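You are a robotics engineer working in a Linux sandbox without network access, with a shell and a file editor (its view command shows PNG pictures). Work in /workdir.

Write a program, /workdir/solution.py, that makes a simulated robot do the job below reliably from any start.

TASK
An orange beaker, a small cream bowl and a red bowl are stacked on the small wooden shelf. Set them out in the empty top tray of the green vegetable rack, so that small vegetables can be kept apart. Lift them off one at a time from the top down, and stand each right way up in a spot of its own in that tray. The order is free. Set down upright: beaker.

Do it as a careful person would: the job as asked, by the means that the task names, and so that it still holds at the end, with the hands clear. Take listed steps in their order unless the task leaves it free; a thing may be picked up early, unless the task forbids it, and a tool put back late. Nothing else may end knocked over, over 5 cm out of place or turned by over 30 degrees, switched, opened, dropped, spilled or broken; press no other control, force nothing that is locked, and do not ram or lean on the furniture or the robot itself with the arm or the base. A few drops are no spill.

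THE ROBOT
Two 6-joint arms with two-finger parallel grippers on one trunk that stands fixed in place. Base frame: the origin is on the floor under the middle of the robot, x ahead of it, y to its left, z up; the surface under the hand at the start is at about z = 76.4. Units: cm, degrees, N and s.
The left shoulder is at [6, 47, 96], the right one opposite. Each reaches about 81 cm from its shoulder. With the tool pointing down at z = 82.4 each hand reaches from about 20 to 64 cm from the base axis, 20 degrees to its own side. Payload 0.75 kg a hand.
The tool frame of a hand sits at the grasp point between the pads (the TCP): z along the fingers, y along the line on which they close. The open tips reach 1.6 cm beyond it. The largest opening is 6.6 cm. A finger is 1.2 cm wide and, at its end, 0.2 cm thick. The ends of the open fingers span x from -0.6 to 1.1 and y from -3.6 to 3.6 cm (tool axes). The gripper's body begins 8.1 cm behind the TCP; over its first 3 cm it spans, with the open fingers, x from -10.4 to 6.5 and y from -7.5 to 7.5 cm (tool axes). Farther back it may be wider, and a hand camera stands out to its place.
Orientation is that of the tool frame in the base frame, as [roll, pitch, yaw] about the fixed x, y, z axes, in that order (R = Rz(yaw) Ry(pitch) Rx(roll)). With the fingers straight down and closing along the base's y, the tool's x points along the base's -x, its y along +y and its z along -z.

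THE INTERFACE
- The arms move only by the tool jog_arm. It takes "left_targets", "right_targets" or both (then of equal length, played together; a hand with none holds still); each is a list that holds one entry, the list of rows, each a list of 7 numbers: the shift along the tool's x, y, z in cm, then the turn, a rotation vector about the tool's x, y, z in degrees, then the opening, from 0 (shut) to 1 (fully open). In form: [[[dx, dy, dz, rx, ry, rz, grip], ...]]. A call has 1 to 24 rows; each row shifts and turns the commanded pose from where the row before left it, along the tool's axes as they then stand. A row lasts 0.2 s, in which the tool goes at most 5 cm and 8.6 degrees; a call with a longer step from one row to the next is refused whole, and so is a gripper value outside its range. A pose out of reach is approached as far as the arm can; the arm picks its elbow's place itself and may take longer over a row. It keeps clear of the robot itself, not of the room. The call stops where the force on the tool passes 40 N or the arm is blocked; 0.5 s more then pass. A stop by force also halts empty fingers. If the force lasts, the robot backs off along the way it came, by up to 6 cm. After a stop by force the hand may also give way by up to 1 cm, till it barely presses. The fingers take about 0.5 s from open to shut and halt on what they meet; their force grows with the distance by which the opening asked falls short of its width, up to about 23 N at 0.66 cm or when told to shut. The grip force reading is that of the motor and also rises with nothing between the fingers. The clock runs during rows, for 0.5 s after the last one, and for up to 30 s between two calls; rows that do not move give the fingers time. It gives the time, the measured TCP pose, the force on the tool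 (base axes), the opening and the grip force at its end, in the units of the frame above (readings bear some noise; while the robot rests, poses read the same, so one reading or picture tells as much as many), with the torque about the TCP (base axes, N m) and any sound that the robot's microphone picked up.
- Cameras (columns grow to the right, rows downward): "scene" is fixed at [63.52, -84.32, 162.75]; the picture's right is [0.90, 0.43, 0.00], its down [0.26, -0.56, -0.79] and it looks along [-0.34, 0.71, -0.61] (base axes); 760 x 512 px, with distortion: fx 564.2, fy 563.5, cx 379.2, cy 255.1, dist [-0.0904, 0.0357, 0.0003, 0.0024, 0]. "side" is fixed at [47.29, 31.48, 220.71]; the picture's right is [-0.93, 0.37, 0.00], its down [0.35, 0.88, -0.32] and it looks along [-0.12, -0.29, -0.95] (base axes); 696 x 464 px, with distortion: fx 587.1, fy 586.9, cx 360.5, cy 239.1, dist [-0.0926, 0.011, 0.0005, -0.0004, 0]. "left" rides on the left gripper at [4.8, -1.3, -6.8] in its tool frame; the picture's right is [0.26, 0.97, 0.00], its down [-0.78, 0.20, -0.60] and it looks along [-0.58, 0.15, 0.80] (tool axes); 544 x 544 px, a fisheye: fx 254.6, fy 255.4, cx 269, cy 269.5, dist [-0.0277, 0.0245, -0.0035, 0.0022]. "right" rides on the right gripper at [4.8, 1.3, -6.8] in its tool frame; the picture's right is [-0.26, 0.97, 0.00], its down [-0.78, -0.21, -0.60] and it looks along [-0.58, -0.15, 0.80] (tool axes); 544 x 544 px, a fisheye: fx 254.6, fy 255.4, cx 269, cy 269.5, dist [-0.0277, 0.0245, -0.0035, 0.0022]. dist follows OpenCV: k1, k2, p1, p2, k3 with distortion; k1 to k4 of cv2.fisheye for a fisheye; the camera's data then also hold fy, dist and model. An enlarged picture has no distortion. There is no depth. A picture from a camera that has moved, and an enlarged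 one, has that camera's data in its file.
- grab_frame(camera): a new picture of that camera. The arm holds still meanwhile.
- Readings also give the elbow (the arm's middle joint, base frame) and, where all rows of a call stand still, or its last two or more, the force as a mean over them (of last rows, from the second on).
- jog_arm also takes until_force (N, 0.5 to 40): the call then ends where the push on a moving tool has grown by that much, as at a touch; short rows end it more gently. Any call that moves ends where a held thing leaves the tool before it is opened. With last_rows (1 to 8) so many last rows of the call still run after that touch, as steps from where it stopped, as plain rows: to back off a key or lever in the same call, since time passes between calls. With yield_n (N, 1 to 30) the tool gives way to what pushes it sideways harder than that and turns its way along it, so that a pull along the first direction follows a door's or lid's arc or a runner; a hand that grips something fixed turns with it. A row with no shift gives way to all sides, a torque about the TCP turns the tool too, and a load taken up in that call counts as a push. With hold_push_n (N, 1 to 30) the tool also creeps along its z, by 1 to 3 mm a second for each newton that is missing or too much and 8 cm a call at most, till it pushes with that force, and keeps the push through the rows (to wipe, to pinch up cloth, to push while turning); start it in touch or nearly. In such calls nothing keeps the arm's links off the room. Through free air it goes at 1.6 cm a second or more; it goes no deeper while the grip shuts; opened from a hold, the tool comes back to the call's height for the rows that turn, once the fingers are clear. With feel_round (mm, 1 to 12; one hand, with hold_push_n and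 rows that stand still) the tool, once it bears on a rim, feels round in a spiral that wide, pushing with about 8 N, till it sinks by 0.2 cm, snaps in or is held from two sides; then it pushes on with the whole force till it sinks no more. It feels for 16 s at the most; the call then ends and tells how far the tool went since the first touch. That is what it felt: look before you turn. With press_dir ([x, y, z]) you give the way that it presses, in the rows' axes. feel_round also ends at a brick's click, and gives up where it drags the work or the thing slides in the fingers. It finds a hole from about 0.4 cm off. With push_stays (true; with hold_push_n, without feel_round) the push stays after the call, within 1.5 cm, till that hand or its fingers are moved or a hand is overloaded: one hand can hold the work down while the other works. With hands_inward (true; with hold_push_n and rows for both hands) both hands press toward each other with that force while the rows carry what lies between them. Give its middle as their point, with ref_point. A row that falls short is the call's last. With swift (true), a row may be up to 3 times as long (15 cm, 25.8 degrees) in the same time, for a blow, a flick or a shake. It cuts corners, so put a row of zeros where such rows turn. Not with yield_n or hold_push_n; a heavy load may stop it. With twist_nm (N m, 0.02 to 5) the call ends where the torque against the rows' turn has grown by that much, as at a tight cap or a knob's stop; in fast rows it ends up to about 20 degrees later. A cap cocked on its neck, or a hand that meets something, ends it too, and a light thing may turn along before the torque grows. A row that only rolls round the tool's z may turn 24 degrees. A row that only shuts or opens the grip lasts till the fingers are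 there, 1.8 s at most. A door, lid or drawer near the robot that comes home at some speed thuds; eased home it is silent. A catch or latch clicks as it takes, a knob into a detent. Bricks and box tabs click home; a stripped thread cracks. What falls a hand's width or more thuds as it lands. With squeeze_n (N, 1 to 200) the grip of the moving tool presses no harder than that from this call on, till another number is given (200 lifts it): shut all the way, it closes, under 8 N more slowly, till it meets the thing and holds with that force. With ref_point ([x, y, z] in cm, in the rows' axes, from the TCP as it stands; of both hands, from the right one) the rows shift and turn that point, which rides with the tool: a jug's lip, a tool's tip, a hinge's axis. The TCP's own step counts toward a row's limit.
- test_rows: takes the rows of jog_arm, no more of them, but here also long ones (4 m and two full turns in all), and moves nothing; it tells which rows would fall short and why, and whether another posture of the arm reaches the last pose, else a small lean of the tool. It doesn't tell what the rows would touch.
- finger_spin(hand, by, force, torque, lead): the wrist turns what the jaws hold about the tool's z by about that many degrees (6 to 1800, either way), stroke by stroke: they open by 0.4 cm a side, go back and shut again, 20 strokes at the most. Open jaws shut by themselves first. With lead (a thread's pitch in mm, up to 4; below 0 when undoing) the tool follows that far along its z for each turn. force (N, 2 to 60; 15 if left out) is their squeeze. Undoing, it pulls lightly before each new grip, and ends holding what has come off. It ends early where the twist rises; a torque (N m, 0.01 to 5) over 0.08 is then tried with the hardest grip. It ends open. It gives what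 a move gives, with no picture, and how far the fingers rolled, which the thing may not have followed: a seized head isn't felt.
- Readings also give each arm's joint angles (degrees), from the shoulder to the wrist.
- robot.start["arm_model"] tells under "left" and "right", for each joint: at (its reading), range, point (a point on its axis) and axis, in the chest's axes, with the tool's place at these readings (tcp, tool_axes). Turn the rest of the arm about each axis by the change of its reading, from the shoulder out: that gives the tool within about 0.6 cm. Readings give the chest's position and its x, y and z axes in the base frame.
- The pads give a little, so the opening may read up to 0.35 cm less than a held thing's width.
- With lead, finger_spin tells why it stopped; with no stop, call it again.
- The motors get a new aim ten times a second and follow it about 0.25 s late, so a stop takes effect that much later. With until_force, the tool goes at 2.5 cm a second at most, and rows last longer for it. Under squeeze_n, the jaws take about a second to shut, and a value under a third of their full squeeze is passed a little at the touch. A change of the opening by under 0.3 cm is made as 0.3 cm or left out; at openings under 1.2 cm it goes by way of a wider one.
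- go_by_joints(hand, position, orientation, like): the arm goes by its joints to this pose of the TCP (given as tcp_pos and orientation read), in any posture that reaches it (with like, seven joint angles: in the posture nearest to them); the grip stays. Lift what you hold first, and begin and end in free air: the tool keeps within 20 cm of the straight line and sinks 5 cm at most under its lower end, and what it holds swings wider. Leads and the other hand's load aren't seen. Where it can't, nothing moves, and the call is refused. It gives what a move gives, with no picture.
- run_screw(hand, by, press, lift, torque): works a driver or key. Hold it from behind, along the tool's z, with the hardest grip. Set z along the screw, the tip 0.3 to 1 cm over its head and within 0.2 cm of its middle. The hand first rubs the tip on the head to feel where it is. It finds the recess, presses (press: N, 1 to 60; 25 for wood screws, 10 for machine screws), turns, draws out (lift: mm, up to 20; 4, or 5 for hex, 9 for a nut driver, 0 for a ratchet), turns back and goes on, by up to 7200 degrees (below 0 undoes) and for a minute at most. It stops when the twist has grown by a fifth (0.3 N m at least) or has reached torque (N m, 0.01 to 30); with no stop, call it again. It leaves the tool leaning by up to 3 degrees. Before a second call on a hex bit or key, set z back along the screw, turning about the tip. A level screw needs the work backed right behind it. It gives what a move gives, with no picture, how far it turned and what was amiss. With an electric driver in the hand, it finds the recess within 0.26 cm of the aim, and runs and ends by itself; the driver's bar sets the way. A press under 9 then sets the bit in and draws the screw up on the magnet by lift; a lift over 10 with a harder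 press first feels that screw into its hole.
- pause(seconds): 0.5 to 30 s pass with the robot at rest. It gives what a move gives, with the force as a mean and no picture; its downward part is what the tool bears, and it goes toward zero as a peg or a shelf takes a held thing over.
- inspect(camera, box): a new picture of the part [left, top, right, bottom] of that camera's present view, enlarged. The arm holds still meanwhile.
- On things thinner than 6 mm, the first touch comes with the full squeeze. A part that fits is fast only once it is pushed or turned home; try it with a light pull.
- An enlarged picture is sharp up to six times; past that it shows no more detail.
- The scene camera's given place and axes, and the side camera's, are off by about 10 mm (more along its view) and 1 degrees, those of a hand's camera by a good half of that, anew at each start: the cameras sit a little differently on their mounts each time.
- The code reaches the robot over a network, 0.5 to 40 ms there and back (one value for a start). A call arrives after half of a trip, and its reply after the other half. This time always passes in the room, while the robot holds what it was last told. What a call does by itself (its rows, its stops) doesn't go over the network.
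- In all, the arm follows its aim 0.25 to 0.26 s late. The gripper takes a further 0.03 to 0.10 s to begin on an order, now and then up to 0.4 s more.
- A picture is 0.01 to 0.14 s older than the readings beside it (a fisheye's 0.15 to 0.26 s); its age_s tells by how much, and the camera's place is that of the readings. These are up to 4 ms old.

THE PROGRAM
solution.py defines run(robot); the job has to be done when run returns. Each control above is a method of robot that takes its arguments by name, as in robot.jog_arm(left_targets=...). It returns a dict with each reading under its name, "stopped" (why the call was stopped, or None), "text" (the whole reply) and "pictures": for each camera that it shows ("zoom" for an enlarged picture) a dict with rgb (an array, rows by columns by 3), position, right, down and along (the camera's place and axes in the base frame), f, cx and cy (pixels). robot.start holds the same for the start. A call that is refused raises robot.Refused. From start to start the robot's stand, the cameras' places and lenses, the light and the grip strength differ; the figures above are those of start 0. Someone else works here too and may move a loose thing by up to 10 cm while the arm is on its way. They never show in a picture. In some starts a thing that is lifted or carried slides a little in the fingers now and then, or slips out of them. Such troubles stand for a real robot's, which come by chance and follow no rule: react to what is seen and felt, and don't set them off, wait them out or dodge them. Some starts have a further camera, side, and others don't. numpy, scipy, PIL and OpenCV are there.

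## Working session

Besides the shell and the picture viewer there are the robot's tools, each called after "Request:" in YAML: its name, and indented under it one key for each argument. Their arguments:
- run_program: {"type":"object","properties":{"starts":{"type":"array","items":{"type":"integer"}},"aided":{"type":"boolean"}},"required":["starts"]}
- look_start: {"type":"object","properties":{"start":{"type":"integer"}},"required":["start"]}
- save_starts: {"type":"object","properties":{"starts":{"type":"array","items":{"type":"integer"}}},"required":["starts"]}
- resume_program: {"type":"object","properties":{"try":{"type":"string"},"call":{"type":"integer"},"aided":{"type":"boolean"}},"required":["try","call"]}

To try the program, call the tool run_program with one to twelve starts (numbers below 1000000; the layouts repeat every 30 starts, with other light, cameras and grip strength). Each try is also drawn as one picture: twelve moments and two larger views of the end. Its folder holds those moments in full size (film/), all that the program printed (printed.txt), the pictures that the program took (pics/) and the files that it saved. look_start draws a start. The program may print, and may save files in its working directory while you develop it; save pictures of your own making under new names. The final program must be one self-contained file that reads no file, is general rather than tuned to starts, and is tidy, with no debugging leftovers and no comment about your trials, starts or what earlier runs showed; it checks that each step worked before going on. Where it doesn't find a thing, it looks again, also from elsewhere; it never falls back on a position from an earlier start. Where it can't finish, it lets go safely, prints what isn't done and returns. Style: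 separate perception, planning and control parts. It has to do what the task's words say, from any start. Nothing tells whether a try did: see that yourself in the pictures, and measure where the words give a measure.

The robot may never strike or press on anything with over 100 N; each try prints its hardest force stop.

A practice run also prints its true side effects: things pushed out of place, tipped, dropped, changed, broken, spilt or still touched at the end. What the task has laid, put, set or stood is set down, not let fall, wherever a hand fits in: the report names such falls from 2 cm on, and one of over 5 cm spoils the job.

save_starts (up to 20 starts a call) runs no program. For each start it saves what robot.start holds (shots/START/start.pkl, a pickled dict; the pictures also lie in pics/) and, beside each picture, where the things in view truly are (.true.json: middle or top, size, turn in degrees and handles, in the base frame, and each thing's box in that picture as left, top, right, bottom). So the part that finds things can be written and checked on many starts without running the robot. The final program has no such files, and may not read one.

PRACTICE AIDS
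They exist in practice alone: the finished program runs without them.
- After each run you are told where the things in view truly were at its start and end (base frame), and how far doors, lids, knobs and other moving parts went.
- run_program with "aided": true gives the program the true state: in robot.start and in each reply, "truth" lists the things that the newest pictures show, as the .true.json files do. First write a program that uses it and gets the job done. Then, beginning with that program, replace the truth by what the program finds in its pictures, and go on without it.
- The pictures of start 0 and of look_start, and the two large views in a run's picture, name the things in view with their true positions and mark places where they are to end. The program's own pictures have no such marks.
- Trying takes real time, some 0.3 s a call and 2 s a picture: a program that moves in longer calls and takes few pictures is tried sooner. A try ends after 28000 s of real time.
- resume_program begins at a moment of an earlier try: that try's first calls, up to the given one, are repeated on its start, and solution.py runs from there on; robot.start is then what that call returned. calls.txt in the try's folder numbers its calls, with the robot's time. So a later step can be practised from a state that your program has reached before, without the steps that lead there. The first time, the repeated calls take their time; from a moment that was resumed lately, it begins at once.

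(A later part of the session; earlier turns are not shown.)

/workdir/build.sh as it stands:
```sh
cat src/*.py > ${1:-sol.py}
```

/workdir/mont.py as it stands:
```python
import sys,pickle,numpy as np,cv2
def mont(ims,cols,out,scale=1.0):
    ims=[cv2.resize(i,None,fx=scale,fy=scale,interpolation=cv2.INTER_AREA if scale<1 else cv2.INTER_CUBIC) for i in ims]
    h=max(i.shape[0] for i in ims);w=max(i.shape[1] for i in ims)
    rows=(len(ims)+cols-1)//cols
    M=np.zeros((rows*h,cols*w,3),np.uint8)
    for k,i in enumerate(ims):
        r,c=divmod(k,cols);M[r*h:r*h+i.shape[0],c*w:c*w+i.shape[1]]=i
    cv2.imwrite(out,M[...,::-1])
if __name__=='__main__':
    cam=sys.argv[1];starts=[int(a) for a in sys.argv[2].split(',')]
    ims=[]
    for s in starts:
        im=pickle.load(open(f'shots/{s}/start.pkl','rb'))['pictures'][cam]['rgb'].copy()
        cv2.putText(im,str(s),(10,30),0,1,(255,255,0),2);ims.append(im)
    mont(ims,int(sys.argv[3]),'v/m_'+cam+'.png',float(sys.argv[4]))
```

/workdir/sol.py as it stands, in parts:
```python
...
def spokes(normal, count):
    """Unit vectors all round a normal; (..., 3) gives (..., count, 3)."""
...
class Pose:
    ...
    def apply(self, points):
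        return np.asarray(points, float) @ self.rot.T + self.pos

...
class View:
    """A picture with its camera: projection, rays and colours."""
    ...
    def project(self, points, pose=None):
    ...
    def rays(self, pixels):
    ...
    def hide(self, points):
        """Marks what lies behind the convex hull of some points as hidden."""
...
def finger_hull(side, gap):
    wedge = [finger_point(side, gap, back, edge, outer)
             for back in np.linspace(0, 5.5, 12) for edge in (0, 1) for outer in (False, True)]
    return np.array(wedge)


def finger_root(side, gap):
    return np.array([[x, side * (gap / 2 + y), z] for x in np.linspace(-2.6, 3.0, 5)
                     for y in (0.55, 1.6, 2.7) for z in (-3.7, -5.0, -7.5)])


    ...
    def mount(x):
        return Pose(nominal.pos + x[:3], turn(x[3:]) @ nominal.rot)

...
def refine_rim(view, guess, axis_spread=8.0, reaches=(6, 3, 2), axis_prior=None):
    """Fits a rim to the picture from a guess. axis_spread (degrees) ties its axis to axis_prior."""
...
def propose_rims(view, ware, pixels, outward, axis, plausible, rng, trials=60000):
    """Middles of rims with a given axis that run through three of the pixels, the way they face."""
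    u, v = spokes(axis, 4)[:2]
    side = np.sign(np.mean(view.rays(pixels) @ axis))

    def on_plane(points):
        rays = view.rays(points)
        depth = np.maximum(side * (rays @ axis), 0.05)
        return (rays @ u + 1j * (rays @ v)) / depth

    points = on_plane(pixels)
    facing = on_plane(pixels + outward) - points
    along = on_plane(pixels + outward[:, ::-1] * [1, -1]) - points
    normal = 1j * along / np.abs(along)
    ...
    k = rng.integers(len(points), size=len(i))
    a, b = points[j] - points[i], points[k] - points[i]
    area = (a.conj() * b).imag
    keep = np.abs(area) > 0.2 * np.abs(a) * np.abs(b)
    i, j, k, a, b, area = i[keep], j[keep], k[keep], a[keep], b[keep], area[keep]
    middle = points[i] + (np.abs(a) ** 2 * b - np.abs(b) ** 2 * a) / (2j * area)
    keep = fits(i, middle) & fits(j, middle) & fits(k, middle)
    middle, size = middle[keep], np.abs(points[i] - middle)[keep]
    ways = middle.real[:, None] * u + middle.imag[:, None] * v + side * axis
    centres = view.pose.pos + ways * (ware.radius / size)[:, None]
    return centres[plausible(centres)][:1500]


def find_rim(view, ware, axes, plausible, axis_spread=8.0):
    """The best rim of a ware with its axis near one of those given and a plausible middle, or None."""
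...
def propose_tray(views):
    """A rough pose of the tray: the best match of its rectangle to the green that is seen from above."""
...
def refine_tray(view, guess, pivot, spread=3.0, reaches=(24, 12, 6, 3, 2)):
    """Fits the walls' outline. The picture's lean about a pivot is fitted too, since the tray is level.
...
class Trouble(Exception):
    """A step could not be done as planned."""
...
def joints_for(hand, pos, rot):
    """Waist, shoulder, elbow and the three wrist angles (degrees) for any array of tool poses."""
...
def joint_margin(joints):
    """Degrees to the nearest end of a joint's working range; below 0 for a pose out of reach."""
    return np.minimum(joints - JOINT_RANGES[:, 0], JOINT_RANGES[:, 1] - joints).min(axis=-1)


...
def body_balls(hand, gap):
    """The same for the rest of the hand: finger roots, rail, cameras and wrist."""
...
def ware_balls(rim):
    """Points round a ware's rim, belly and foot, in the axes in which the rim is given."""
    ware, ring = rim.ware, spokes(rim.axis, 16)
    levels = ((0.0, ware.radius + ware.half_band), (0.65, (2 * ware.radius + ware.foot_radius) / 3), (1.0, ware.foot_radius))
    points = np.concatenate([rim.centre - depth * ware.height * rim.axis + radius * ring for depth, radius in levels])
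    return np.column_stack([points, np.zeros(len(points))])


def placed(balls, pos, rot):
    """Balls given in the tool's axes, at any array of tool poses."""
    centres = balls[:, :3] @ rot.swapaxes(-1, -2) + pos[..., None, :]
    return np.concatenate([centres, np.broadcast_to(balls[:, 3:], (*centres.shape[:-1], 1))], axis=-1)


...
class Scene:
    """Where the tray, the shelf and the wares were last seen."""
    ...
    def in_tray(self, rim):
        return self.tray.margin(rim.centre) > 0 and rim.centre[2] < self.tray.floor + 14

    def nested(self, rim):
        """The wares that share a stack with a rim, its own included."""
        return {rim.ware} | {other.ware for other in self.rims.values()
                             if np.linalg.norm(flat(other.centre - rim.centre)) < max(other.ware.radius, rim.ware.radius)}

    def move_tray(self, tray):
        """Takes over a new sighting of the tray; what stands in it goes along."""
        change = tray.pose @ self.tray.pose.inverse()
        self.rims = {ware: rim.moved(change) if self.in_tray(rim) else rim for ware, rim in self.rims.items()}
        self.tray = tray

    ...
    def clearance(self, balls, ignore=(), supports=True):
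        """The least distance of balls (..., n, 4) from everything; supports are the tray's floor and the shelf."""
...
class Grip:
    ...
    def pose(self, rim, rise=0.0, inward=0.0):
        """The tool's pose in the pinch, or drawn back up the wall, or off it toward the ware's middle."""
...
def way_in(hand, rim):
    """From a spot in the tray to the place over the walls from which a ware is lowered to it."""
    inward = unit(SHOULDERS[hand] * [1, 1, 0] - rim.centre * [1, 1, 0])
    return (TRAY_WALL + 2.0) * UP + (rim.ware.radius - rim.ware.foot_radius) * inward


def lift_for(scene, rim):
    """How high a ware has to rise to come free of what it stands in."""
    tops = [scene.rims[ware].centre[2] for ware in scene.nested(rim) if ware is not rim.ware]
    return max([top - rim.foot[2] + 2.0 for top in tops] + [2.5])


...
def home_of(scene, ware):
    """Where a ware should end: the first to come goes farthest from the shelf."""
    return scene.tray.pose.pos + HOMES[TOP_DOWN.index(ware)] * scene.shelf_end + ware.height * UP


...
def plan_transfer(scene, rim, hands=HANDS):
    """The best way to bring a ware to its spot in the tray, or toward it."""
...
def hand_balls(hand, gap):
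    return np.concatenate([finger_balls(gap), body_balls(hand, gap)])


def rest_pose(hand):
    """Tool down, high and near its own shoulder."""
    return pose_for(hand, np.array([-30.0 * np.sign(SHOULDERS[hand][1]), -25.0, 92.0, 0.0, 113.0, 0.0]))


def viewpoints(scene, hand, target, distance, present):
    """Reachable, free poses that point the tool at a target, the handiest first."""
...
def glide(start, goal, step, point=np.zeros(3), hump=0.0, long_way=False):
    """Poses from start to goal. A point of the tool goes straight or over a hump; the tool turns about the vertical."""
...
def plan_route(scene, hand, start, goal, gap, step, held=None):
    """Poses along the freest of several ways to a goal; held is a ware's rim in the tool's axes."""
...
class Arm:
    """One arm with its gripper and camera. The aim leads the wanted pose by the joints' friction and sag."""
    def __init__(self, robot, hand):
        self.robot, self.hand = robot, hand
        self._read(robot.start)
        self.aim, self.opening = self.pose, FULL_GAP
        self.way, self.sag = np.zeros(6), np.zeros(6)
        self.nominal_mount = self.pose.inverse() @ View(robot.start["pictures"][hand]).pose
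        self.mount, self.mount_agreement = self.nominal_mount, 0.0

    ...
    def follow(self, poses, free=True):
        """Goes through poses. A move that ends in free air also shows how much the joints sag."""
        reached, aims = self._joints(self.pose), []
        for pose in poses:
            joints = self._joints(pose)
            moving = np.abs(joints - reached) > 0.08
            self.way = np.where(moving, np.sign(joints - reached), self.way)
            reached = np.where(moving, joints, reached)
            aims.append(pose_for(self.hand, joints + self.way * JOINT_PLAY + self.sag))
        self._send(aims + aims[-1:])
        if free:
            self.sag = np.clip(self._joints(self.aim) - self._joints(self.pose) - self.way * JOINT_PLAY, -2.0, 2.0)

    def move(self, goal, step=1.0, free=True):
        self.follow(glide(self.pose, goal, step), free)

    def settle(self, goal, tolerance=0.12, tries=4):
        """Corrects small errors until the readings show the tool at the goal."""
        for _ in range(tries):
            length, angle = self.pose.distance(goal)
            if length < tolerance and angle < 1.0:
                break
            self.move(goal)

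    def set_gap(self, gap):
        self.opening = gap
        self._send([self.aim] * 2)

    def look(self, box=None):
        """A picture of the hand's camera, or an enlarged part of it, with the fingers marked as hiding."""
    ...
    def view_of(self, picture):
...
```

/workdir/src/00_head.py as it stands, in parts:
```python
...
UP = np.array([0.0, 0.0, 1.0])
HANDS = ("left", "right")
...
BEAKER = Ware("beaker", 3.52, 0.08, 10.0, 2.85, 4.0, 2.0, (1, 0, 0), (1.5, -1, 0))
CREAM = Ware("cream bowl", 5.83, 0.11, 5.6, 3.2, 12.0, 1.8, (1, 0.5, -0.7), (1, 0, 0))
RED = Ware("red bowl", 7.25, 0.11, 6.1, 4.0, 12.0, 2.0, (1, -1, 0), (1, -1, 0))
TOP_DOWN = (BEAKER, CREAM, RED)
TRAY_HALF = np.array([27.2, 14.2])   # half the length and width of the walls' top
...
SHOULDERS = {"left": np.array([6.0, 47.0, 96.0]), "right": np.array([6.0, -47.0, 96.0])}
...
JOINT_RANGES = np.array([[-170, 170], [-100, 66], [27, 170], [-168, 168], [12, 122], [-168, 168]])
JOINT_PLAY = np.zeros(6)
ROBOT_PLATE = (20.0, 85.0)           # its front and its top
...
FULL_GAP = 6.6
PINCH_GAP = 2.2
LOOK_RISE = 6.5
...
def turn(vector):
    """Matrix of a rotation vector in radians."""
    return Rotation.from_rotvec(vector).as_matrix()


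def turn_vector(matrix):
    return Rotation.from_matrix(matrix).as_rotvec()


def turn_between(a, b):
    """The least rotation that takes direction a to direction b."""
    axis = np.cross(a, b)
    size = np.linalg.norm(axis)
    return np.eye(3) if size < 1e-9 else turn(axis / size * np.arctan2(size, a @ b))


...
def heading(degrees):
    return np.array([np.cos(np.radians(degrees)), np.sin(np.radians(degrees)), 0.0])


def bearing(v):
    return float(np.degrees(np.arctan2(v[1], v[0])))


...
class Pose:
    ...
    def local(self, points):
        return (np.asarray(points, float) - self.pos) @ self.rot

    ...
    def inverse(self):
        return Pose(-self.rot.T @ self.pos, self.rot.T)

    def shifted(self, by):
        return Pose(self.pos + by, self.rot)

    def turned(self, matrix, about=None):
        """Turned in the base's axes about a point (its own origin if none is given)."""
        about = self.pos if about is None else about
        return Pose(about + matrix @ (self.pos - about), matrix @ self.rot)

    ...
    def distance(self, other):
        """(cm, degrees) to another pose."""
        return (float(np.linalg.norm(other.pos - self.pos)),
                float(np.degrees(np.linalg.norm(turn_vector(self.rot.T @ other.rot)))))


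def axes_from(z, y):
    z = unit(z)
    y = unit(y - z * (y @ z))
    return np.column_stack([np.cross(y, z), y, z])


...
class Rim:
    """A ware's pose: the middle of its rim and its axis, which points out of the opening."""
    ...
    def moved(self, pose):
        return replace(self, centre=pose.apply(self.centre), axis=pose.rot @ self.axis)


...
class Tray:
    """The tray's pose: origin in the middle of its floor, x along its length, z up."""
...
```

View /workdir/v/a.png

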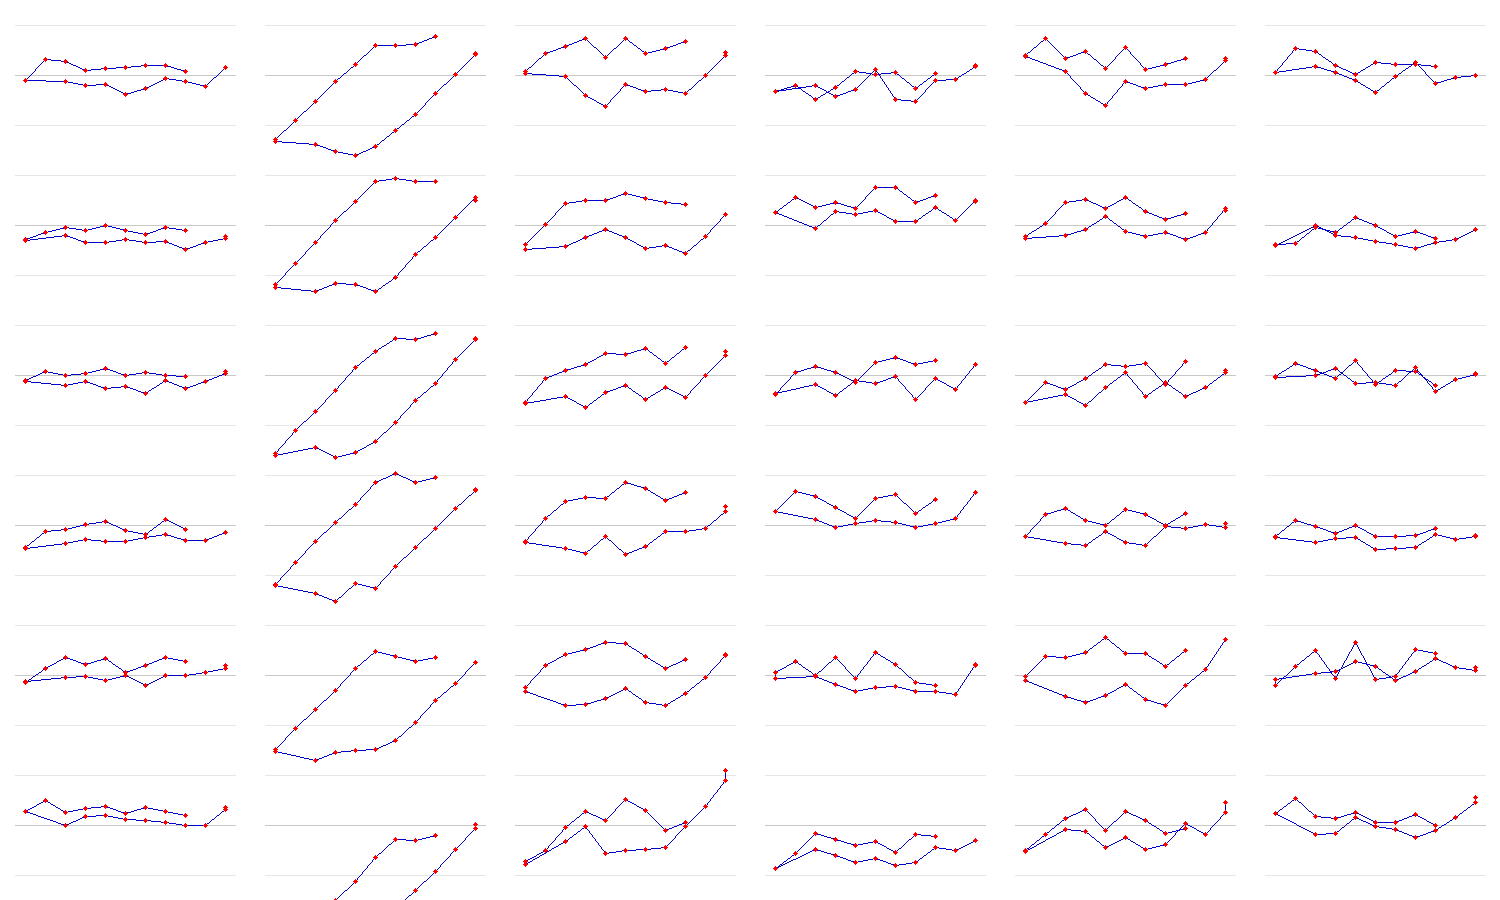

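```bash
cd /workdir && sed -i 's/^JOINT_PLAY = np.zeros(6)/JOINT_PLAY = np.array([0.1, 0.9, 0.35, 0.1, 0.2, 0.05])    # degrees by which friction holds each joint back/' src/00_head.py && sed -i 's/-2.0, 2.0)$/-3.0, 3.0)/' src/30_control.py && python3 - <<'E'
p='/workdir/src/10_perception.py';s=open(p).read()
s=s.replace('''    side = np.sign(np.mean(view.rays(pixels) @ axis))

''','''
''').replace("np.maximum(side * (rays @ axis), 0.05)","np.maximum(-rays @ axis, 0.05)").replace("* v + side * axis","* v - axis")
open(p,'w').write(s)
E
cat > src/40_job.py <<'E'

# ======================================================================================
# The job
# ======================================================================================

def within(point, reach, rise=None):
    """A test for places near a point."""
    rise = reach if rise is None else rise
    return lambda places: (np.linalg.norm((places - point)[:, :2], axis=1) < reach) & (np.abs((places - point)[:, 2]) < rise)


def convincing(rim):
    return rim is not None and rim.support > 0.6 and rim.extent > 0.33


def sight_rim(view, guess, reach, rise=None, axis_spread=6.0):
    """A ware's rim near where it is expected, or None."""
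    plausible = within(guess.centre, reach, rise)
    rim = refine_rim(view, guess, axis_spread, (10, 6, 3, 2))
    if rim.support < 0.85 or not convincing(rim) or not plausible(rim.centre[None])[0]:
        rivals = [rim, find_rim(view, guess.ware, [guess.axis], plausible, axis_spread)]
        rim = max((r for r in rivals if convincing(r) and plausible(r.centre[None])[0]),
                  key=lambda r: r.support * r.extent, default=None)
    return rim


class Job:
    def __init__(self, robot):
        self.robot = robot
        self.arms = {hand: Arm(robot, hand) for hand in HANDS}
        self.scene = None

    def other(self, arm):
        return next(other for other in self.arms.values() if other is not arm)

    def nearest_arm(self, point):
        return self.arms[min(HANDS, key=lambda hand: np.linalg.norm(SHOULDERS[hand] - point))]

    def go(self, arm, goal, held=None):
        other = self.other(arm)
        self.scene.other_hand = placed(body_balls(other.hand, other.gap), other.pose.pos, other.pose.rot)
        try:
            route = plan_route(self.scene, arm.hand, arm.pose, goal, max(arm.gap, arm.opening), 2.0 if held else 3.0, held)
        finally:
            self.scene.other_hand = np.zeros((0, 4))
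        arm.follow(route)

    # ---- Looking round

    def survey_pose(self, arm):
        middle = self.scene.tray.pose.pos
        return Pose(middle + [-3.0, 0.0, 32.0], axes_from(-UP, heading(90)))

    def survey_tray(self):
        scene = self.scene
        arm = self.nearest_arm(scene.tray.pose.pos)
        arm.opening = FULL_GAP
        if arm.pose.distance(self.survey_pose(arm))[0] > 4:
            self.go(arm, self.survey_pose(arm))
        view = arm.look()
        tray, level, agreement = refine_tray(view, scene.tray, arm.pose.pos)
        if agreement < 0.4:
            raise Trouble("the tray is not in sight")
        scene.move_tray(tray)
        view.pose = view.pose.turned(level, arm.pose.pos)
        return view

    def find_things(self):
        views = [arm.view_of(self.robot.start["pictures"][hand]) for hand, arm in self.arms.items()]
        self.scene = scene = Scene(propose_tray(views))
        self.survey_tray()
        end = scene.tray.pose.rot[:, 0] * np.sign(-scene.tray.pose.pos[1] * scene.tray.pose.rot[1, 0])
        scene.stack_foot = scene.tray.pose.pos + (TRAY_HALF[0] + 15) * end + [-3.0, 0.0, 10.0]
        arm = self.nearest_arm(scene.stack_foot)
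        self.go(arm, viewpoints(scene, arm.hand, scene.stack_foot + 10 * UP, 15.0, arm.pose)[0])
        view = arm.look()
        beaker = find_rim(view, BEAKER, [UP], within(scene.stack_foot + 10 * UP, 25, 8))
        if not convincing(beaker):
            raise Trouble("no beaker")
        scene.rims = {BEAKER: beaker, CREAM: Rim(CREAM, beaker.centre - 5.1 * UP, UP), RED: Rim(RED, beaker.centre - 5.3 * UP, UP)}
        scene.stack_foot = beaker.centre - 11.4 * UP

    # ---- Taking and putting

    def sight(self, arm, guess, reach):
        rim = sight_rim(arm.look(), guess, reach, 3.0)
        if rim is None:
            raise Trouble(f"the {guess.ware.name} is not where it was")
        self.scene.rims[rim.ware] = rim
        return rim

    def take(self, arm, grip, rim):
        ware = rim.ware
        tight = ware is CREAM and RED in self.scene.nested(rim)
        gap, inward = (1.35, 0.2) if tight else (PINCH_GAP, 0.0)
        arm.opening = gap
        self.go(arm, grip.pose(replace(rim, axis=UP)).shifted(LOOK_RISE * UP))
        rim = self.sight(arm, rim, 14.0)
        axis = rim.axis
        for _ in range(5):
            hover = grip.pose(replace(rim, axis=axis), ware.bite + 1.2, inward)
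            arm.move(hover)
            arm.settle(hover)
            rim = self.sight(arm, rim, 14.0)
            error = arm.pose.local(grip.pose(replace(rim, axis=axis), ware.bite + 1.2, inward).pos)
            if np.all(np.abs(error) < [0.4, 0.17, 0.5]):
                break
        else:
            raise Trouble("no alignment")
        rim = replace(rim, axis=axis)
        arm.move(grip.pose(rim, ware.bite - 0.6, inward), 0.5)
        arm.move(grip.pose(rim, 0.0, inward), 0.5)
        rim = self.sight(arm, rim, 2.0)
        arm.set_gap(0.0)
        rim = self.sight(arm, rim, 2.0)
        held = rim.moved(arm.pose.inverse())
        lift = lift_for(self.scene, rim)
        arm.move(arm.pose.shifted(lift * UP), 0.7)
        return self.in_hand(arm, held)[0]

    def in_hand(self, arm, held):
        view = arm.look()
        rim = sight_rim(view, held.moved(arm.pose), 4.0, axis_spread=12.0)
        if rim is None:
            raise Trouble("not in the hand")
        return rim.moved(arm.pose.inverse()), view

    def put(self, arm, plan, held):
        scene, spot, ware = self.scene, plan.spot, held.ware
        up = UP

        def tool_at(spot):
            nominal = plan.put.pose(spot)
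            rot = turn_between(nominal.rot @ held.axis, up) @ nominal.rot
            return Pose(spot.centre - rot @ held.centre, rot)

        inside = scene.in_tray(scene.rims[ware])
        self.go(arm, tool_at(spot).shifted(2.5 * UP if inside else way_in(arm.hand, spot)), held)
        held, view = self.in_hand(arm, held)
        view.hide(ware_balls(held.moved(arm.pose))[:, :3])
        tray, level, agreement = refine_tray(view, scene.tray, arm.pose.pos, 1.5)
        if agreement > 0.2:
            spot = spot.moved(tray.pose @ scene.tray.pose.inverse())
            scene.move_tray(tray)
            up = level.T @ UP
        arm.move(tool_at(spot).shifted(1.5 * UP), 0.8)
        held, view = self.in_hand(arm, held)
        start = arm.pose
        for n in range(1, 12):
            arm.way = arm.way
            goal = tool_at(spot).shifted((1.5 - 0.3 * n) * UP)
            arm.follow([goal], False)
            if arm.pose.pos[2] - goal.pos[2] > 0.45:
                break
        held, view = self.in_hand(arm, held)
        arm.set_gap(PINCH_GAP)
        rim = self.sight(arm, held.moved(arm.pose), 3.0)
        arm.move(arm.pose.shifted(plan.put.pose(spot, ware.bite + 1.5).pos - plan.put.pose(spot).pos), 0.7)
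        arm.move(arm.pose.shifted(0.5 * way_in(arm.hand, spot)), 1.5)
        self.sight(arm, rim, 3.0)

    def transfer(self, ware):
        rim = self.scene.rims[ware]
        plan = plan_transfer(self.scene, replace(rim, axis=UP))
        arm = self.arms[plan.take.hand]
        other = self.other(arm)
        other.opening = FULL_GAP
        if other is self.nearest_arm(self.scene.tray.pose.pos):
            self.survey_tray()
        else:
            self.go(other, rest_pose(other.hand))
        self.put(arm, plan, self.take(arm, plan.take, rim))

    def run(self):
        self.find_things()
        for ware in TOP_DOWN:
            self.transfer(ware)
            if ware is not RED and np.linalg.norm(self.scene.rims[ware].centre - home_of(self.scene, ware)) > 6:
                self.transfer(ware)
        for arm in self.arms.values():
            arm.opening = FULL_GAP
            self.go(arm, rest_pose(arm.hand))


def run(robot):
    Job(robot).run()
E
cat > harness.py <<'E'
"""dev wrapper: logs calls, estimates and truth to log.txt / log.pkl"""
import sys,pickle,time,traceback,numpy as np
sys.path.insert(0,'/workdir')
import sol
np.set_printoptions(precision=2,suppress=True,linewidth=200)
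class Wrap:
    def __init__(s,robot):
        s.r=robot;s.start=robot.start;s.Refused=robot.Refused;s.f=open('log.txt','w');s.n=0;s.np=0;s.truth=robot.start.get('truth');s.rec=[];s.clock=0
    def say(s,*a): print(*a,file=s.f,flush=True)
    def __getattr__(s,name):
        def call(**kw):
            r=getattr(s.r,name)(**kw);s.n+=1
            if r.get('truth') and r.get('pictures'): s.truth=r['truth']
            if r.get('pictures'): s.np+=1
            if name=='jog_arm':
                h=[k for k in kw if k.endswith('_targets')][0][:-8];s.clock=r['clock']
                snd=[l for l in r['text'].split('\n') if 'sound' in l or 'hear' in l or 'thud' in l]
                s.say(f"  #{s.n} t{r['clock']:.0f} {h} rows {len(kw[h+'_targets'][0])} p",np.array(r[h+'_tcp_pos']),'gap',r[h+'_finger_gap'],'gf',r[h+'_grasp_force'],'F',np.array(r[h+'_ft_force']),r['stopped'] or '',*snd)
            else: s.say(f"  #{s.n} {name}",kw.get('camera',''),'pic',s.np)
            return r
        return call
    def true(s,ware):
        if not s.truth: return None
        for t in s.truth:
            if t['name']=='beaker' and ware.name=='beaker': return t
            if t['name']=='enamel bowl' and ware.name!='beaker' and (max(t['size'][:2])>13.2)==(ware.name=='red bowl'): return t
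def run(robot,main=None):
    W=Wrap(robot);t0=time.time()
    def patch(obj,name,after):
        f=getattr(obj,name)
        def g(*a,**k):
            r=f(*a,**k);after(r,*a,**k);return r
        setattr(obj,name,g)
    arms=[];patch(sol.Arm,'__init__',lambda r,self,*a:arms.append(self));last=[None]
    def seen(view,self,*a,**k):
        last[0]=self;W.rec.append(dict(n=W.n,hand=self.hand,tool=(self.pose.pos,self.pose.rot),cam=(view.pose.pos,view.pose.rot),gap=self.gap,pic=a[0],truth=W.truth,rims=[]))
    patch(sol.Arm,'view_of',seen)
    def rimlog(r,view,guess,*a,**k):
        ware=getattr(guess,'ware',guess);t=W.true(ware)
        W.rec[-1]['rims'].append((ware.name,None if r is None else (r.centre,r.axis,r.support,r.extent),(guess.centre,guess.axis) if guess is not ware else None))
        if r is None: W.say('   RIM',ware.name,'NONE',t and t['centre']);return
        loc=r.moved(last[0].pose.inverse())
        W.say('   RIM',ware.name,r.centre,f'tilt {r.tilt:.1f} sup {r.support:.2f} ext {r.extent:.2f} tool',loc.centre,loc.axis,'' if not t else f"true {np.array(t['centre'])} {np.array(t['size'])}")
    patch(sol,'sight_rim',rimlog)
    patch(sol,'refine_tray',lambda r,*a,**k:W.say('   TRAY',r[0].pose.pos,round(sol.bearing(r[0].pose.rot[:,0]),1),np.degrees(sol.turn_vector(r[1])),round(r[2],2)))
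    patch(sol,'plan_transfer',lambda r,*a,**k:W.say('PLAN',r.spot.ware.name,r.take,r.put.azimuth,r.spot.centre,round(r.score,2)))
    patch(sol.Arm,'follow',lambda r,self,poses,*a,**k:W.say('        err',self.pose.pos-poses[-1].pos,round(self.pose.distance(poses[-1])[1],1),'sag',self.sag))
    pr=print
    sol.print=lambda *a:(W.say('PRINT',*a),pr(*a))
    try: (main or sol.run)(W)
    except Exception as e:
        W.say(traceback.format_exc());print('EXC',repr(e))
    finally:
        W.say('mounts',[(a.hand,a.mount.pos-a.nominal_mount.pos,round(a.mount_agreement,2)) for a in arms],'real s',round(time.time()-t0))
        pickle.dump(W.rec,open('log.pkl','wb'))
E
cat > solution.py <<'E'
import sys; sys.path.insert(0,'/workdir')
from harness import run
E
sh build.sh; python3 -c "import sol"; python3 -c "
import json;print(json.load(open('shots/0/pics/000_left.true.json')))" | cut -c1-700
```

```text
{'time_s': 0.0, 'things': [{'name': 'beaker', 'centre': [39.0, 13.0, 92.9], 'size': [7.4, 7.2, 10.0], 'yaw': -90.0, 'tilt': 0, 'foot_top_z': [87.9, 97.9], 'box': [260, 208, 326, 295]}, {'name': 'top vegetable tray', 'top': [42.0, -31.0, 76.4], 'size': [52.0, 26.0], 'yaw': -90.0}, {'name': 'enamel bowl', 'centre': [39.0, 13.0, 90.0], 'size': [12.0, 11.7, 5.6], 'yaw': -90.0, 'tilt': 0, 'foot_top_z': [87.2, 92.8], 'box': [243, 198, 337, 272]}, {'name': 'enamel bowl', 'centre': [39.0, 13.0, 89.5], 'size': [15.0, 14.6, 6.1], 'yaw': -90.0, 'tilt': 0, 'foot_top_z': [86.5, 92.6], 'box': [230, 187, 348, 284]}, {'name': 'orange lantern button', 'centre': [37.6, 36.0, 104.9], 'handles': [[37.3, 36.0, 1
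```

Request:
run_program:
  starts: [4]
  aided: true

```text
start 4: the program ran to its end; ended at 35 s after 32 calls; force stops 0; side effects: none; picture: runs/008_start4/film.png
truly, at the start (base frame, cm): beaker middle [39.0, 23.0, 92.9], turned -90.0 degrees; top vegetable tray top [42.0, -21.0, 76.4], turned -90.0 degrees; enamel bowl middle [39.0, 23.0, 90.0], turned -90.0 degrees; enamel bowl middle [39.0, 23.0, 89.5], turned -90.0 degrees; kitchen light switch middle [57.8, 20.0, 130.0], turned to 50.0 degrees (shut 0.0, open 50.0); meter key enter middle [53.6, 32.5, 125.4], slid to -0.0 (shut 0.0, open 0.3); meter key nine middle [53.6, 32.5, 129.1], slid to -0.0 (shut 0.0, open 0.3); meter key zero middle [53.6, 36.0, 125.4], slid to -0.0 (shut 0.0, open 0.3); rechargeable lantern middle [54.5, 30.5, 96.4], turned -90.0 degrees; rechargeable lantern middle [42.0, 46.0, 111.8], turned -90.0 degrees; meter key six middle [53.6, 32.5, 132.8], slid to -0.0 (shut 0.0, open 0.3); meter key three middle [53.6, 32.5, 136.5], slid to -0.0 (shut 0.0, open 0.3); galley light switch middle [57.8, 20.0, 142.0], turned to 50.0 degrees (shut 0.0, open 50.0); meter key two middle [53.6, 36.0, 136.5], slid to -0.0 (shut 0.0, open 0.3)
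truly, at the end (base frame, cm): beaker middle [36.4, -3.1, 81.4], turned -90.0 degrees; top vegetable tray top [42.0, -21.0, 76.4], turned -90.0 degrees; enamel bowl middle [39.0, 23.0, 90.0], turned -90.0 degrees; enamel bowl middle [39.0, 23.0, 89.5], turned -90.0 degrees; rechargeable lantern middle [54.5, 30.5, 96.4], turned -90.0 degrees
truly, parts that move: kitchen light switch turns from 0 (shut) to 50 (open) degrees: 50 at the start, 50 to 50 on the way, 50 at the end; meter key enter slides from 0 (shut) to 3 (open) mm: -0 at the start, -0 to -0 on the way, -0 at the end; meter key nine slides from 0 (shut) to 3 (open) mm: -0 at the start, -0 to -0 on the way, -0 at the end; meter key zero slides from 0 (shut) to 3 (open) mm: -0 at the start, -0 to -0 on the way, -0 at the end; meter key six slides from 0 (shut) to 3 (open) mm: -0 at the start, -0 to -0 on the way, -0 at the end; meter key three slides from 0 (shut) to 3 (open) mm: -0 at the start, -0 to -0 on the way, -0 at the end; galley light switch turns from 0 (shut) to 50 (open) degrees: 50 at the start, 50 to 50 on the way, 50 at the end; meter key two slides from 0 (shut) to 3 (open) mm: -0 at the start, -0 to -0 on the way, -0 at the end
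EXC Trouble('the left hand has no free way')
```

```bash
cd /workdir && cut -c1-230 runs/008_start4/log.txt
```

```text
  #1 t3 right rows 6 p [ 37.12 -19.91 108.21] gap 6.6 gf 0.1 F [1.1 2.3 7.3] 
        err [ 0.12  0.09 -0.19] 0.4 sag [ 0.14 -0.49  0.31 -0.27 -0.12 -0.09]
  #2 grab_frame right pic 1
   TRAY [ 41.67 -20.88  76.31] 89.7 [0.97 5.18 0.  ] 0.76
  #3 t5 left rows 7 p [ 35.87  23.6  110.53] gap 6.6 gf 0.1 F [ 11.5 -10.3   7.6] 
        err [ 0.05 -0.11 -0.27] 0.6 sag [-0.16 -0.32 -0.13  0.47  0.17  0.15]
  #4 grab_frame left pic 2
PLAN beaker Grip(hand='left', azimuth=225, lean=-10) 225 [35.76 -2.85 86.31] 1.66
  #5 grab_frame right pic 3
   TRAY [ 41.6  -20.82  76.28] 89.7 [0.96 5.26 0.  ] 0.76
  #6 t9 left rows 11 p [ 36.09  20.56 104.26] gap 2.24 gf 0.0 F [ 0.8 -0.4  6.4] 
        err [-0.08  0.13  0.24] 0.3 sag [-0.12  0.08 -0.18  0.26 -0.03  0.04]
  #7 grab_frame left pic 4
   RIM beaker [38.55 23.36 97.9 ] tilt 3.9 sup 0.86 ext 0.79 tool [1.38 3.24 6.49] [-0.21  0.13 -0.97] true [39.  23.  92.9] [ 7.4  7.2 10. ]
  #8 t11 left rows 5 p [ 36.39  20.45 100.92] gap 2.24 gf 0.0 F [-1.  -0.3  5.1] 
        err [ 0.04 -0.09 -0.04] 0.4 sag [-0.17  0.06 -0.24  0.47  0.29 -0.32]
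  #9 grab_frame left pic 5
   RIM beaker [38.64 23.41 97.95] tilt 4.0 sup 0.89 ext 0.69 tool [0.87 3.63 2.93] [-0.18  0.07 -0.98] true [39.  23.  92.9] [ 7.4  7.2 10. ]
  #10 t12 left rows 5 p [36.4  20.71 99.08] gap 2.24 gf 0.1 F [ 0.5 -0.3  5.3] 
        err [-0.    0.05 -0.13] 0.2 sag [-0.14 -0.01 -0.39  0.29  0.37 -0.28]
  #11 t14 left rows 4 p [36.33 20.7  97.94] gap 2.24 gf 0.0 F [ 0.5 -0.6  6.5] 
        err [-0.05 -0.01  0.13] 0.1 sag [-0.1   0.13 -0.33  0.32  0.21 -0.21]
  #12 grab_frame left pic 6
   RIM beaker [38.63 23.41 97.9 ] tilt 4.2 sup 0.95 ext 0.61 tool [0.23 3.55 0.06] [-0.18  0.07 -0.98] true [39.  23.  92.9] [ 7.4  7.2 10. ]
  #13 t15 left rows 2 p [36.39 20.68 97.93] gap 0.32 gf 28.7 F [ 1.8 -0.8  9. ] 
  #14 grab_frame left pic 7
   RIM beaker [38.43 23.3  98.13] tilt 4.2 sup 0.96 ext 0.38 tool [ 0.31  3.25 -0.18] [-0.13  0.09 -0.99] true [38.8 22.9 92.9] [ 7.4  7.2 10. ]
  #15 t18 left rows 11 p [ 36.47  20.82 104.17] gap 0.32 gf 29.5 F [ 1.6 -2.8 -8.8] 
        err [ 0.1   0.06 -0.36] 0.6 sag [-0.41 -0.36 -0.36  0.65  0.14 -0.59]
  #16 grab_frame left pic 8
   RIM beaker [ 38.38  23.37 103.95] tilt 7.7 sup 0.92 ext 0.41 tool [0.45 3.13 0.21] [-0.14  0.14 -0.98] true [38.8 23.  98.5] [ 7.4  7.2 10. ]
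  #17 t22 left rows 20 p [33.4  -5.04 94.8 ] gap 0.32 gf 28.7 F [-12.8  28.7  -6.2] 
        err [-0.08 -0.26  0.06] 0.6 sag [-0.06 -1.01  0.94  0.13 -0.29 -0.37]
  #18 grab_frame left pic 9
   RIM beaker [35.53 -2.35 94.78] tilt 2.6 sup 0.96 ext 0.43 tool [0.43 3.36 0.5 ] [-0.13  0.11 -0.99] true [36.1 -2.7 89.8] [ 7.4  7.2 10. ]
   TRAY [ 41.61 -20.37  76.32] 89.1 [-0.6  -0.23  0.  ] 0.08
  #19 t25 left rows 10 p [33.56 -5.43 88.02] gap 0.32 gf 29.6 F [ 1.  -4.3  5. ] 
        err [-0.03  0.08  0.03] 0.5 sag [ 0.06 -1.14  1.24 -0.24 -0.82 -0.1 ]
  #20 grab_frame left pic 10
   RIM beaker [35.65 -2.73 87.94] tilt 0.3 sup 0.98 ext 0.44 tool [0.43 3.33 0.43] [-0.12  0.12 -0.99] true [36.  -3.2 82.8] [ 7.4  7.2 10. ]
  #21 t26 left rows 2 p [33.7  -5.54 87.69] gap 0.32 gf 29.3 F [-13.1  28.3  -0.8] 
        err [ 0.07 -0.06  0.11] 0.4 sag [ 0.06 -1.14  1.24 -0.24 -0.82 -0.1 ]
  #22 t27 left rows 2 p [33.74 -5.57 87.37] gap 0.32 gf 28.6 F [  6.8 -15.8   0.4] 
        err [ 0.11 -0.09  0.09] 0.3 sag [ 0.06 -1.14  1.24 -0.24 -0.82 -0.1 ]
  #23 t28 left rows 2 p [33.74 -5.62 87.36] gap 0.32 gf 28.9 F [  9.8 -20.    1.6] 
        err [ 0.11 -0.14  0.38] 0.4 sag [ 0.06 -1.14  1.24 -0.24 -0.82 -0.1 ]
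  #24 t29 left rows 2 p [33.7  -5.56 86.95] gap 0.32 gf 29.2 F [ 10.  -20.1   2.1] 
        err [ 0.07 -0.08  0.27] 0.4 sag [ 0.06 -1.14  1.24 -0.24 -0.82 -0.1 ]
  #25 t30 left rows 2 p [33.61 -5.69 86.69] gap 0.32 gf 29.0 F [ 1.9 -6.3  8.8] 
        err [-0.02 -0.21  0.31] 0.6 sag [ 0.06 -1.14  1.24 -0.24 -0.82 -0.1 ]
  #26 t30 left rows 2 p [33.63 -5.79 86.68] gap 0.32 gf 28.7 F [  8.9 -22.7  14.7] 
        err [-0.   -0.31  0.6 ] 0.9 sag [ 0.06 -1.14  1.24 -0.24 -0.82 -0.1 ]
  #27 grab_frame left pic 11
   RIM beaker [35.57 -3.26 86.89] tilt 0.1 sup 0.98 ext 0.42 tool [0.4  3.15 0.13] [-0.14  0.12 -0.98] true [36.1 -3.5 81.6] [ 7.4  7.2 10. ]
  #28 t32 left rows 2 p [33.68 -5.8  86.84] gap 2.24 gf 0.0 F [-8.4 19.6 -2.3] 
  #29 grab_frame left pic 12
   RIM beaker [36.33 -2.39 86.34] tilt 2.2 sup 0.87 ext 0.56 tool [0.62 4.18 0.94] [-0.16  0.15 -0.98] true [36.4 -3.1 81.4] [ 7.4  7.2 10. ]
  #30 t34 left rows 7 p [33.45 -5.93 90.19] gap 2.24 gf 0.0 F [-10.1  25.5  -3.3] 
        err [-0.01 -0.03 -0.15] 0.2 sag [ 0.03 -1.33  1.32 -0.08 -0.78 -0.07]
  #31 t35 left rows 4 p [33.26 -5.57 94.75] gap 2.24 gf 0.0 F [-12.1  25.6  -4.9] 
        err [-0.02  0.07  0.26] 0.1 sag [ 0.   -0.78  0.75 -0.02 -0.63 -0.08]
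  #32 grab_frame left pic 13
   RIM beaker [36.2  -2.35 86.33] tilt 3.8 sup 0.99 ext 0.99 tool [1.4  3.3  8.79] [-0.19  0.16 -0.97] true [36.4 -3.1 81.4] [ 7.4  7.2 10. ]
PLAN beaker Grip(hand='right', azimuth=195, lean=0) 195 [ 41.52 -38.82  86.28] 2.0
Traceback (most recent call last):
  File "/workdir/harness.py", line 50, in run
    try: (main or sol.run)(W)
         ~~~~~~~~~~~~~~~~~^^^
  File "/workdir/sol.py", line 1184, in run
    Job(robot).run()
    ~~~~~~~~~~~~~~^^
  File "/workdir/sol.py", line 1177, in run
    self.transfer(ware)
    ~~~~~~~~~~~~~^^^^^^
  File "/workdir/sol.py", line 1169, in transfer
    self.go(other, rest_pose(other.hand))
    ~~~~~~~^^^^^^^^^^^^^^^^^^^^^^^^^^^^^^
  File "/workdir/sol.py", line 1041, in go
    route = plan_route(self.scene, arm.hand, arm.pose, goal, max(arm.gap, arm.opening), 2.0 if held else 3.0, held)
  File "/workdir/sol.py", line 898, in plan_route
    raise Trouble(f"the {hand} hand has no free way")
sol.Trouble: the left hand has no free way

mounts [('left', array([-0.35, -0.09,  0.94]), 0.89), ('right', array([-1.45, -0.58,  0.87]), 0.91)] real s 53
```

```bash
cd /workdir && cat > show.py <<'E'
"""show.py RUN first last [scale] : hand pictures of a run with the fitted rims"""
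import sys,pickle,glob,numpy as np,cv2
from sol import *
from mont import mont
def load(run): return pickle.load(open(glob.glob(f'runs/{run}')[0]+'/log.pkl','rb'))
def view(r):
    v=View(r['pic']);v.pose=Pose(*r['cam']);T=Pose(*r['tool'])
    for side in(-1,1):
        v.hide(T.apply(finger_hull(side,r['gap'])));v.hide(T.apply(finger_root(side,r['gap'])))
    return v
W={w.name:w for w in TOP_DOWN}
def draw(r):
    v=view(r);im=v.rgb.copy()
    for name,f,g in r['rims']:
        if f:
            for p in v.project(f[0]+W[name].radius*spokes(f[1],40)): cv2.circle(im,tuple(np.rint(p).astype(int)),1,(0,255,255),-1)
    cv2.putText(im,f"#{r['n']}",(5,25),0,.8,(255,255,0),2);return im
if __name__=='__main__':
    rec=load(sys.argv[1])
    if ',' in sys.argv[2]: sel=[r for r in rec if r['n'] in map(int,sys.argv[2].strip(',').split(','))];sc=float(sys.argv[3]) if len(sys.argv)>3 else .7
    else: sel=[r for r in rec if int(sys.argv[2])<=r['n']<=int(sys.argv[3])];sc=float(sys.argv[4]) if len(sys.argv)>4 else .7
    mont([draw(r) for r in sel],min(len(sel),int(1600/(544*sc))),'v/a.png',sc)
E
python3 show.py 008_start4 4 40
```

```text
(no output)
```

View /workdir/v/a.png

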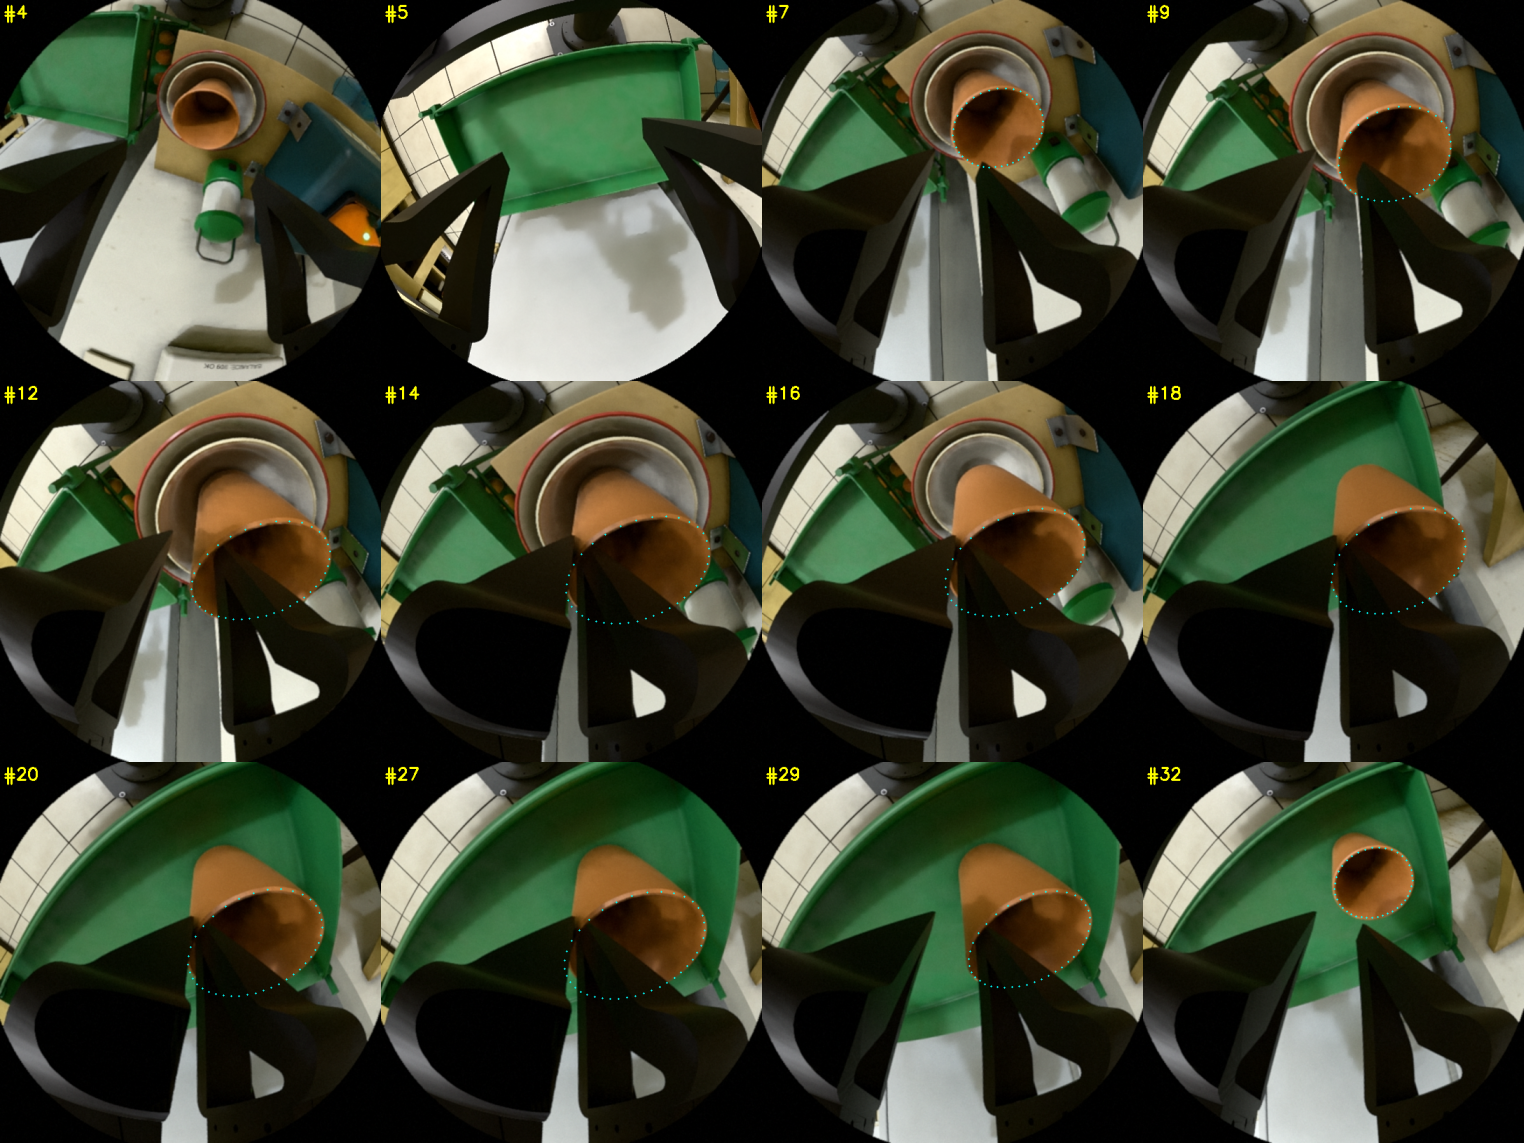

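```bash
cd /workdir && cat > t17.py <<'E'
from show import *
np.set_printoptions(precision=1,suppress=True,linewidth=200)
r=load('008_start4')[-1];T=Pose(*r['tool']);y0=23
S=Scene(Tray(Pose(np.array([41.6,y0-44,76.4]),turn(np.pi/2*UP))));S.stack_foot=np.array([38.5,y0+.3,86.5])
S.rims={w:Rim(w,np.array([39,y0,z]),UP) for w,z in zip(TOP_DOWN,(97.9,92.8,92.6))};S.rims[BEAKER]=Rim(BEAKER,np.array([36.2,-2.35,86.3]),UP)
for hump in (0,4,10):
    poses=[T]+glide(T,rest_pose('left'),3.0,hump=hump)
    pos,rot=np.array([p.pos for p in poses]),np.array([p.rot for p in poses])
    print(joint_margin(joints_for('left',pos,rot)));B=placed(hand_balls('left',6.6),pos,rot);c=S.clearance(B[:,:,None]);print(c.min(1),c.argmin(1))
print(joints_for('left',pos,rot)[-8:])
E
python3 t17.py
```

```text
[-1.3 15.6 25.8 33.7 37.7 37.7 37.2 36.2 34.9 33.1 31.  28.6 25.9 22.9 19.6 16.2 12.7  9. ]
[ 7.2  8.4  9.6 10.1 10.8 10.3 10.2 10.8 11.7 11.7 10.   8.2  6.5  3.9  1.4 -0.1 -0.8 -0.3] [ 9  1  0  1  1  9  9  9  9 22 11  9 33 33 33 33 18 18]
[-1.3 11.6 19.5 25.4 29.9 30.  30.  29.5 28.7 27.6 26.2 24.6 22.7 20.6 18.3 15.8 14.7 13.5 12.1 10.6  9. ]
[ 7.2  8.9 10.7 12.2 13.4 13.5 13.5 13.8 14.2 14.  13.3 12.4 11.   8.9  6.8  4.9  3.   1.3  0.9 -0.7 -0.3] [ 9  1  0  1  1  9  9  9 28 28 36 36 33 33 33 33 33 22 18 18 18]
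[-1.3  6.6 11.2 14.1 15.7 16.2 15.5 16.2 16.4 16.1 15.6 14.9 13.9 12.7 11.4  9.9  8.3  6.5  4.6  3.4  4.9  6.   7.   7.8  8.5  9. ]
[ 7.2  9.5 11.8 14.3 15.8 16.1 16.3 15.9 15.2 14.6 14.2 14.  13.7 12.9 12.2 11.7 10.3  8.7  7.2  5.8  4.   2.1  1.6  0.1 -0.6 -0.3] [ 9  1  1  1 36 36 36 28 28 28 28 28 36 36 36 36 22 22 22 22 22 22 22 18 18 18]
[[-48.9  -5.3  66.1   2.7 117.4 -13.2]
 [-47.   -7.5  67.4   2.3 118.6 -12.1]
 [-44.9 -10.9  72.5   1.8 117.1 -10.9]
 [-42.5 -14.1  77.    1.4 116.   -9.3]
 [-39.9 -17.1  81.2   1.  115.   -7.5]
 [-36.9 -19.9  85.1   0.7 114.2  -5.4]
 [-33.7 -22.5  88.7   0.3 113.5  -2.9]
 [-30.  -25.   92.    0.  113.   -0. ]]
```

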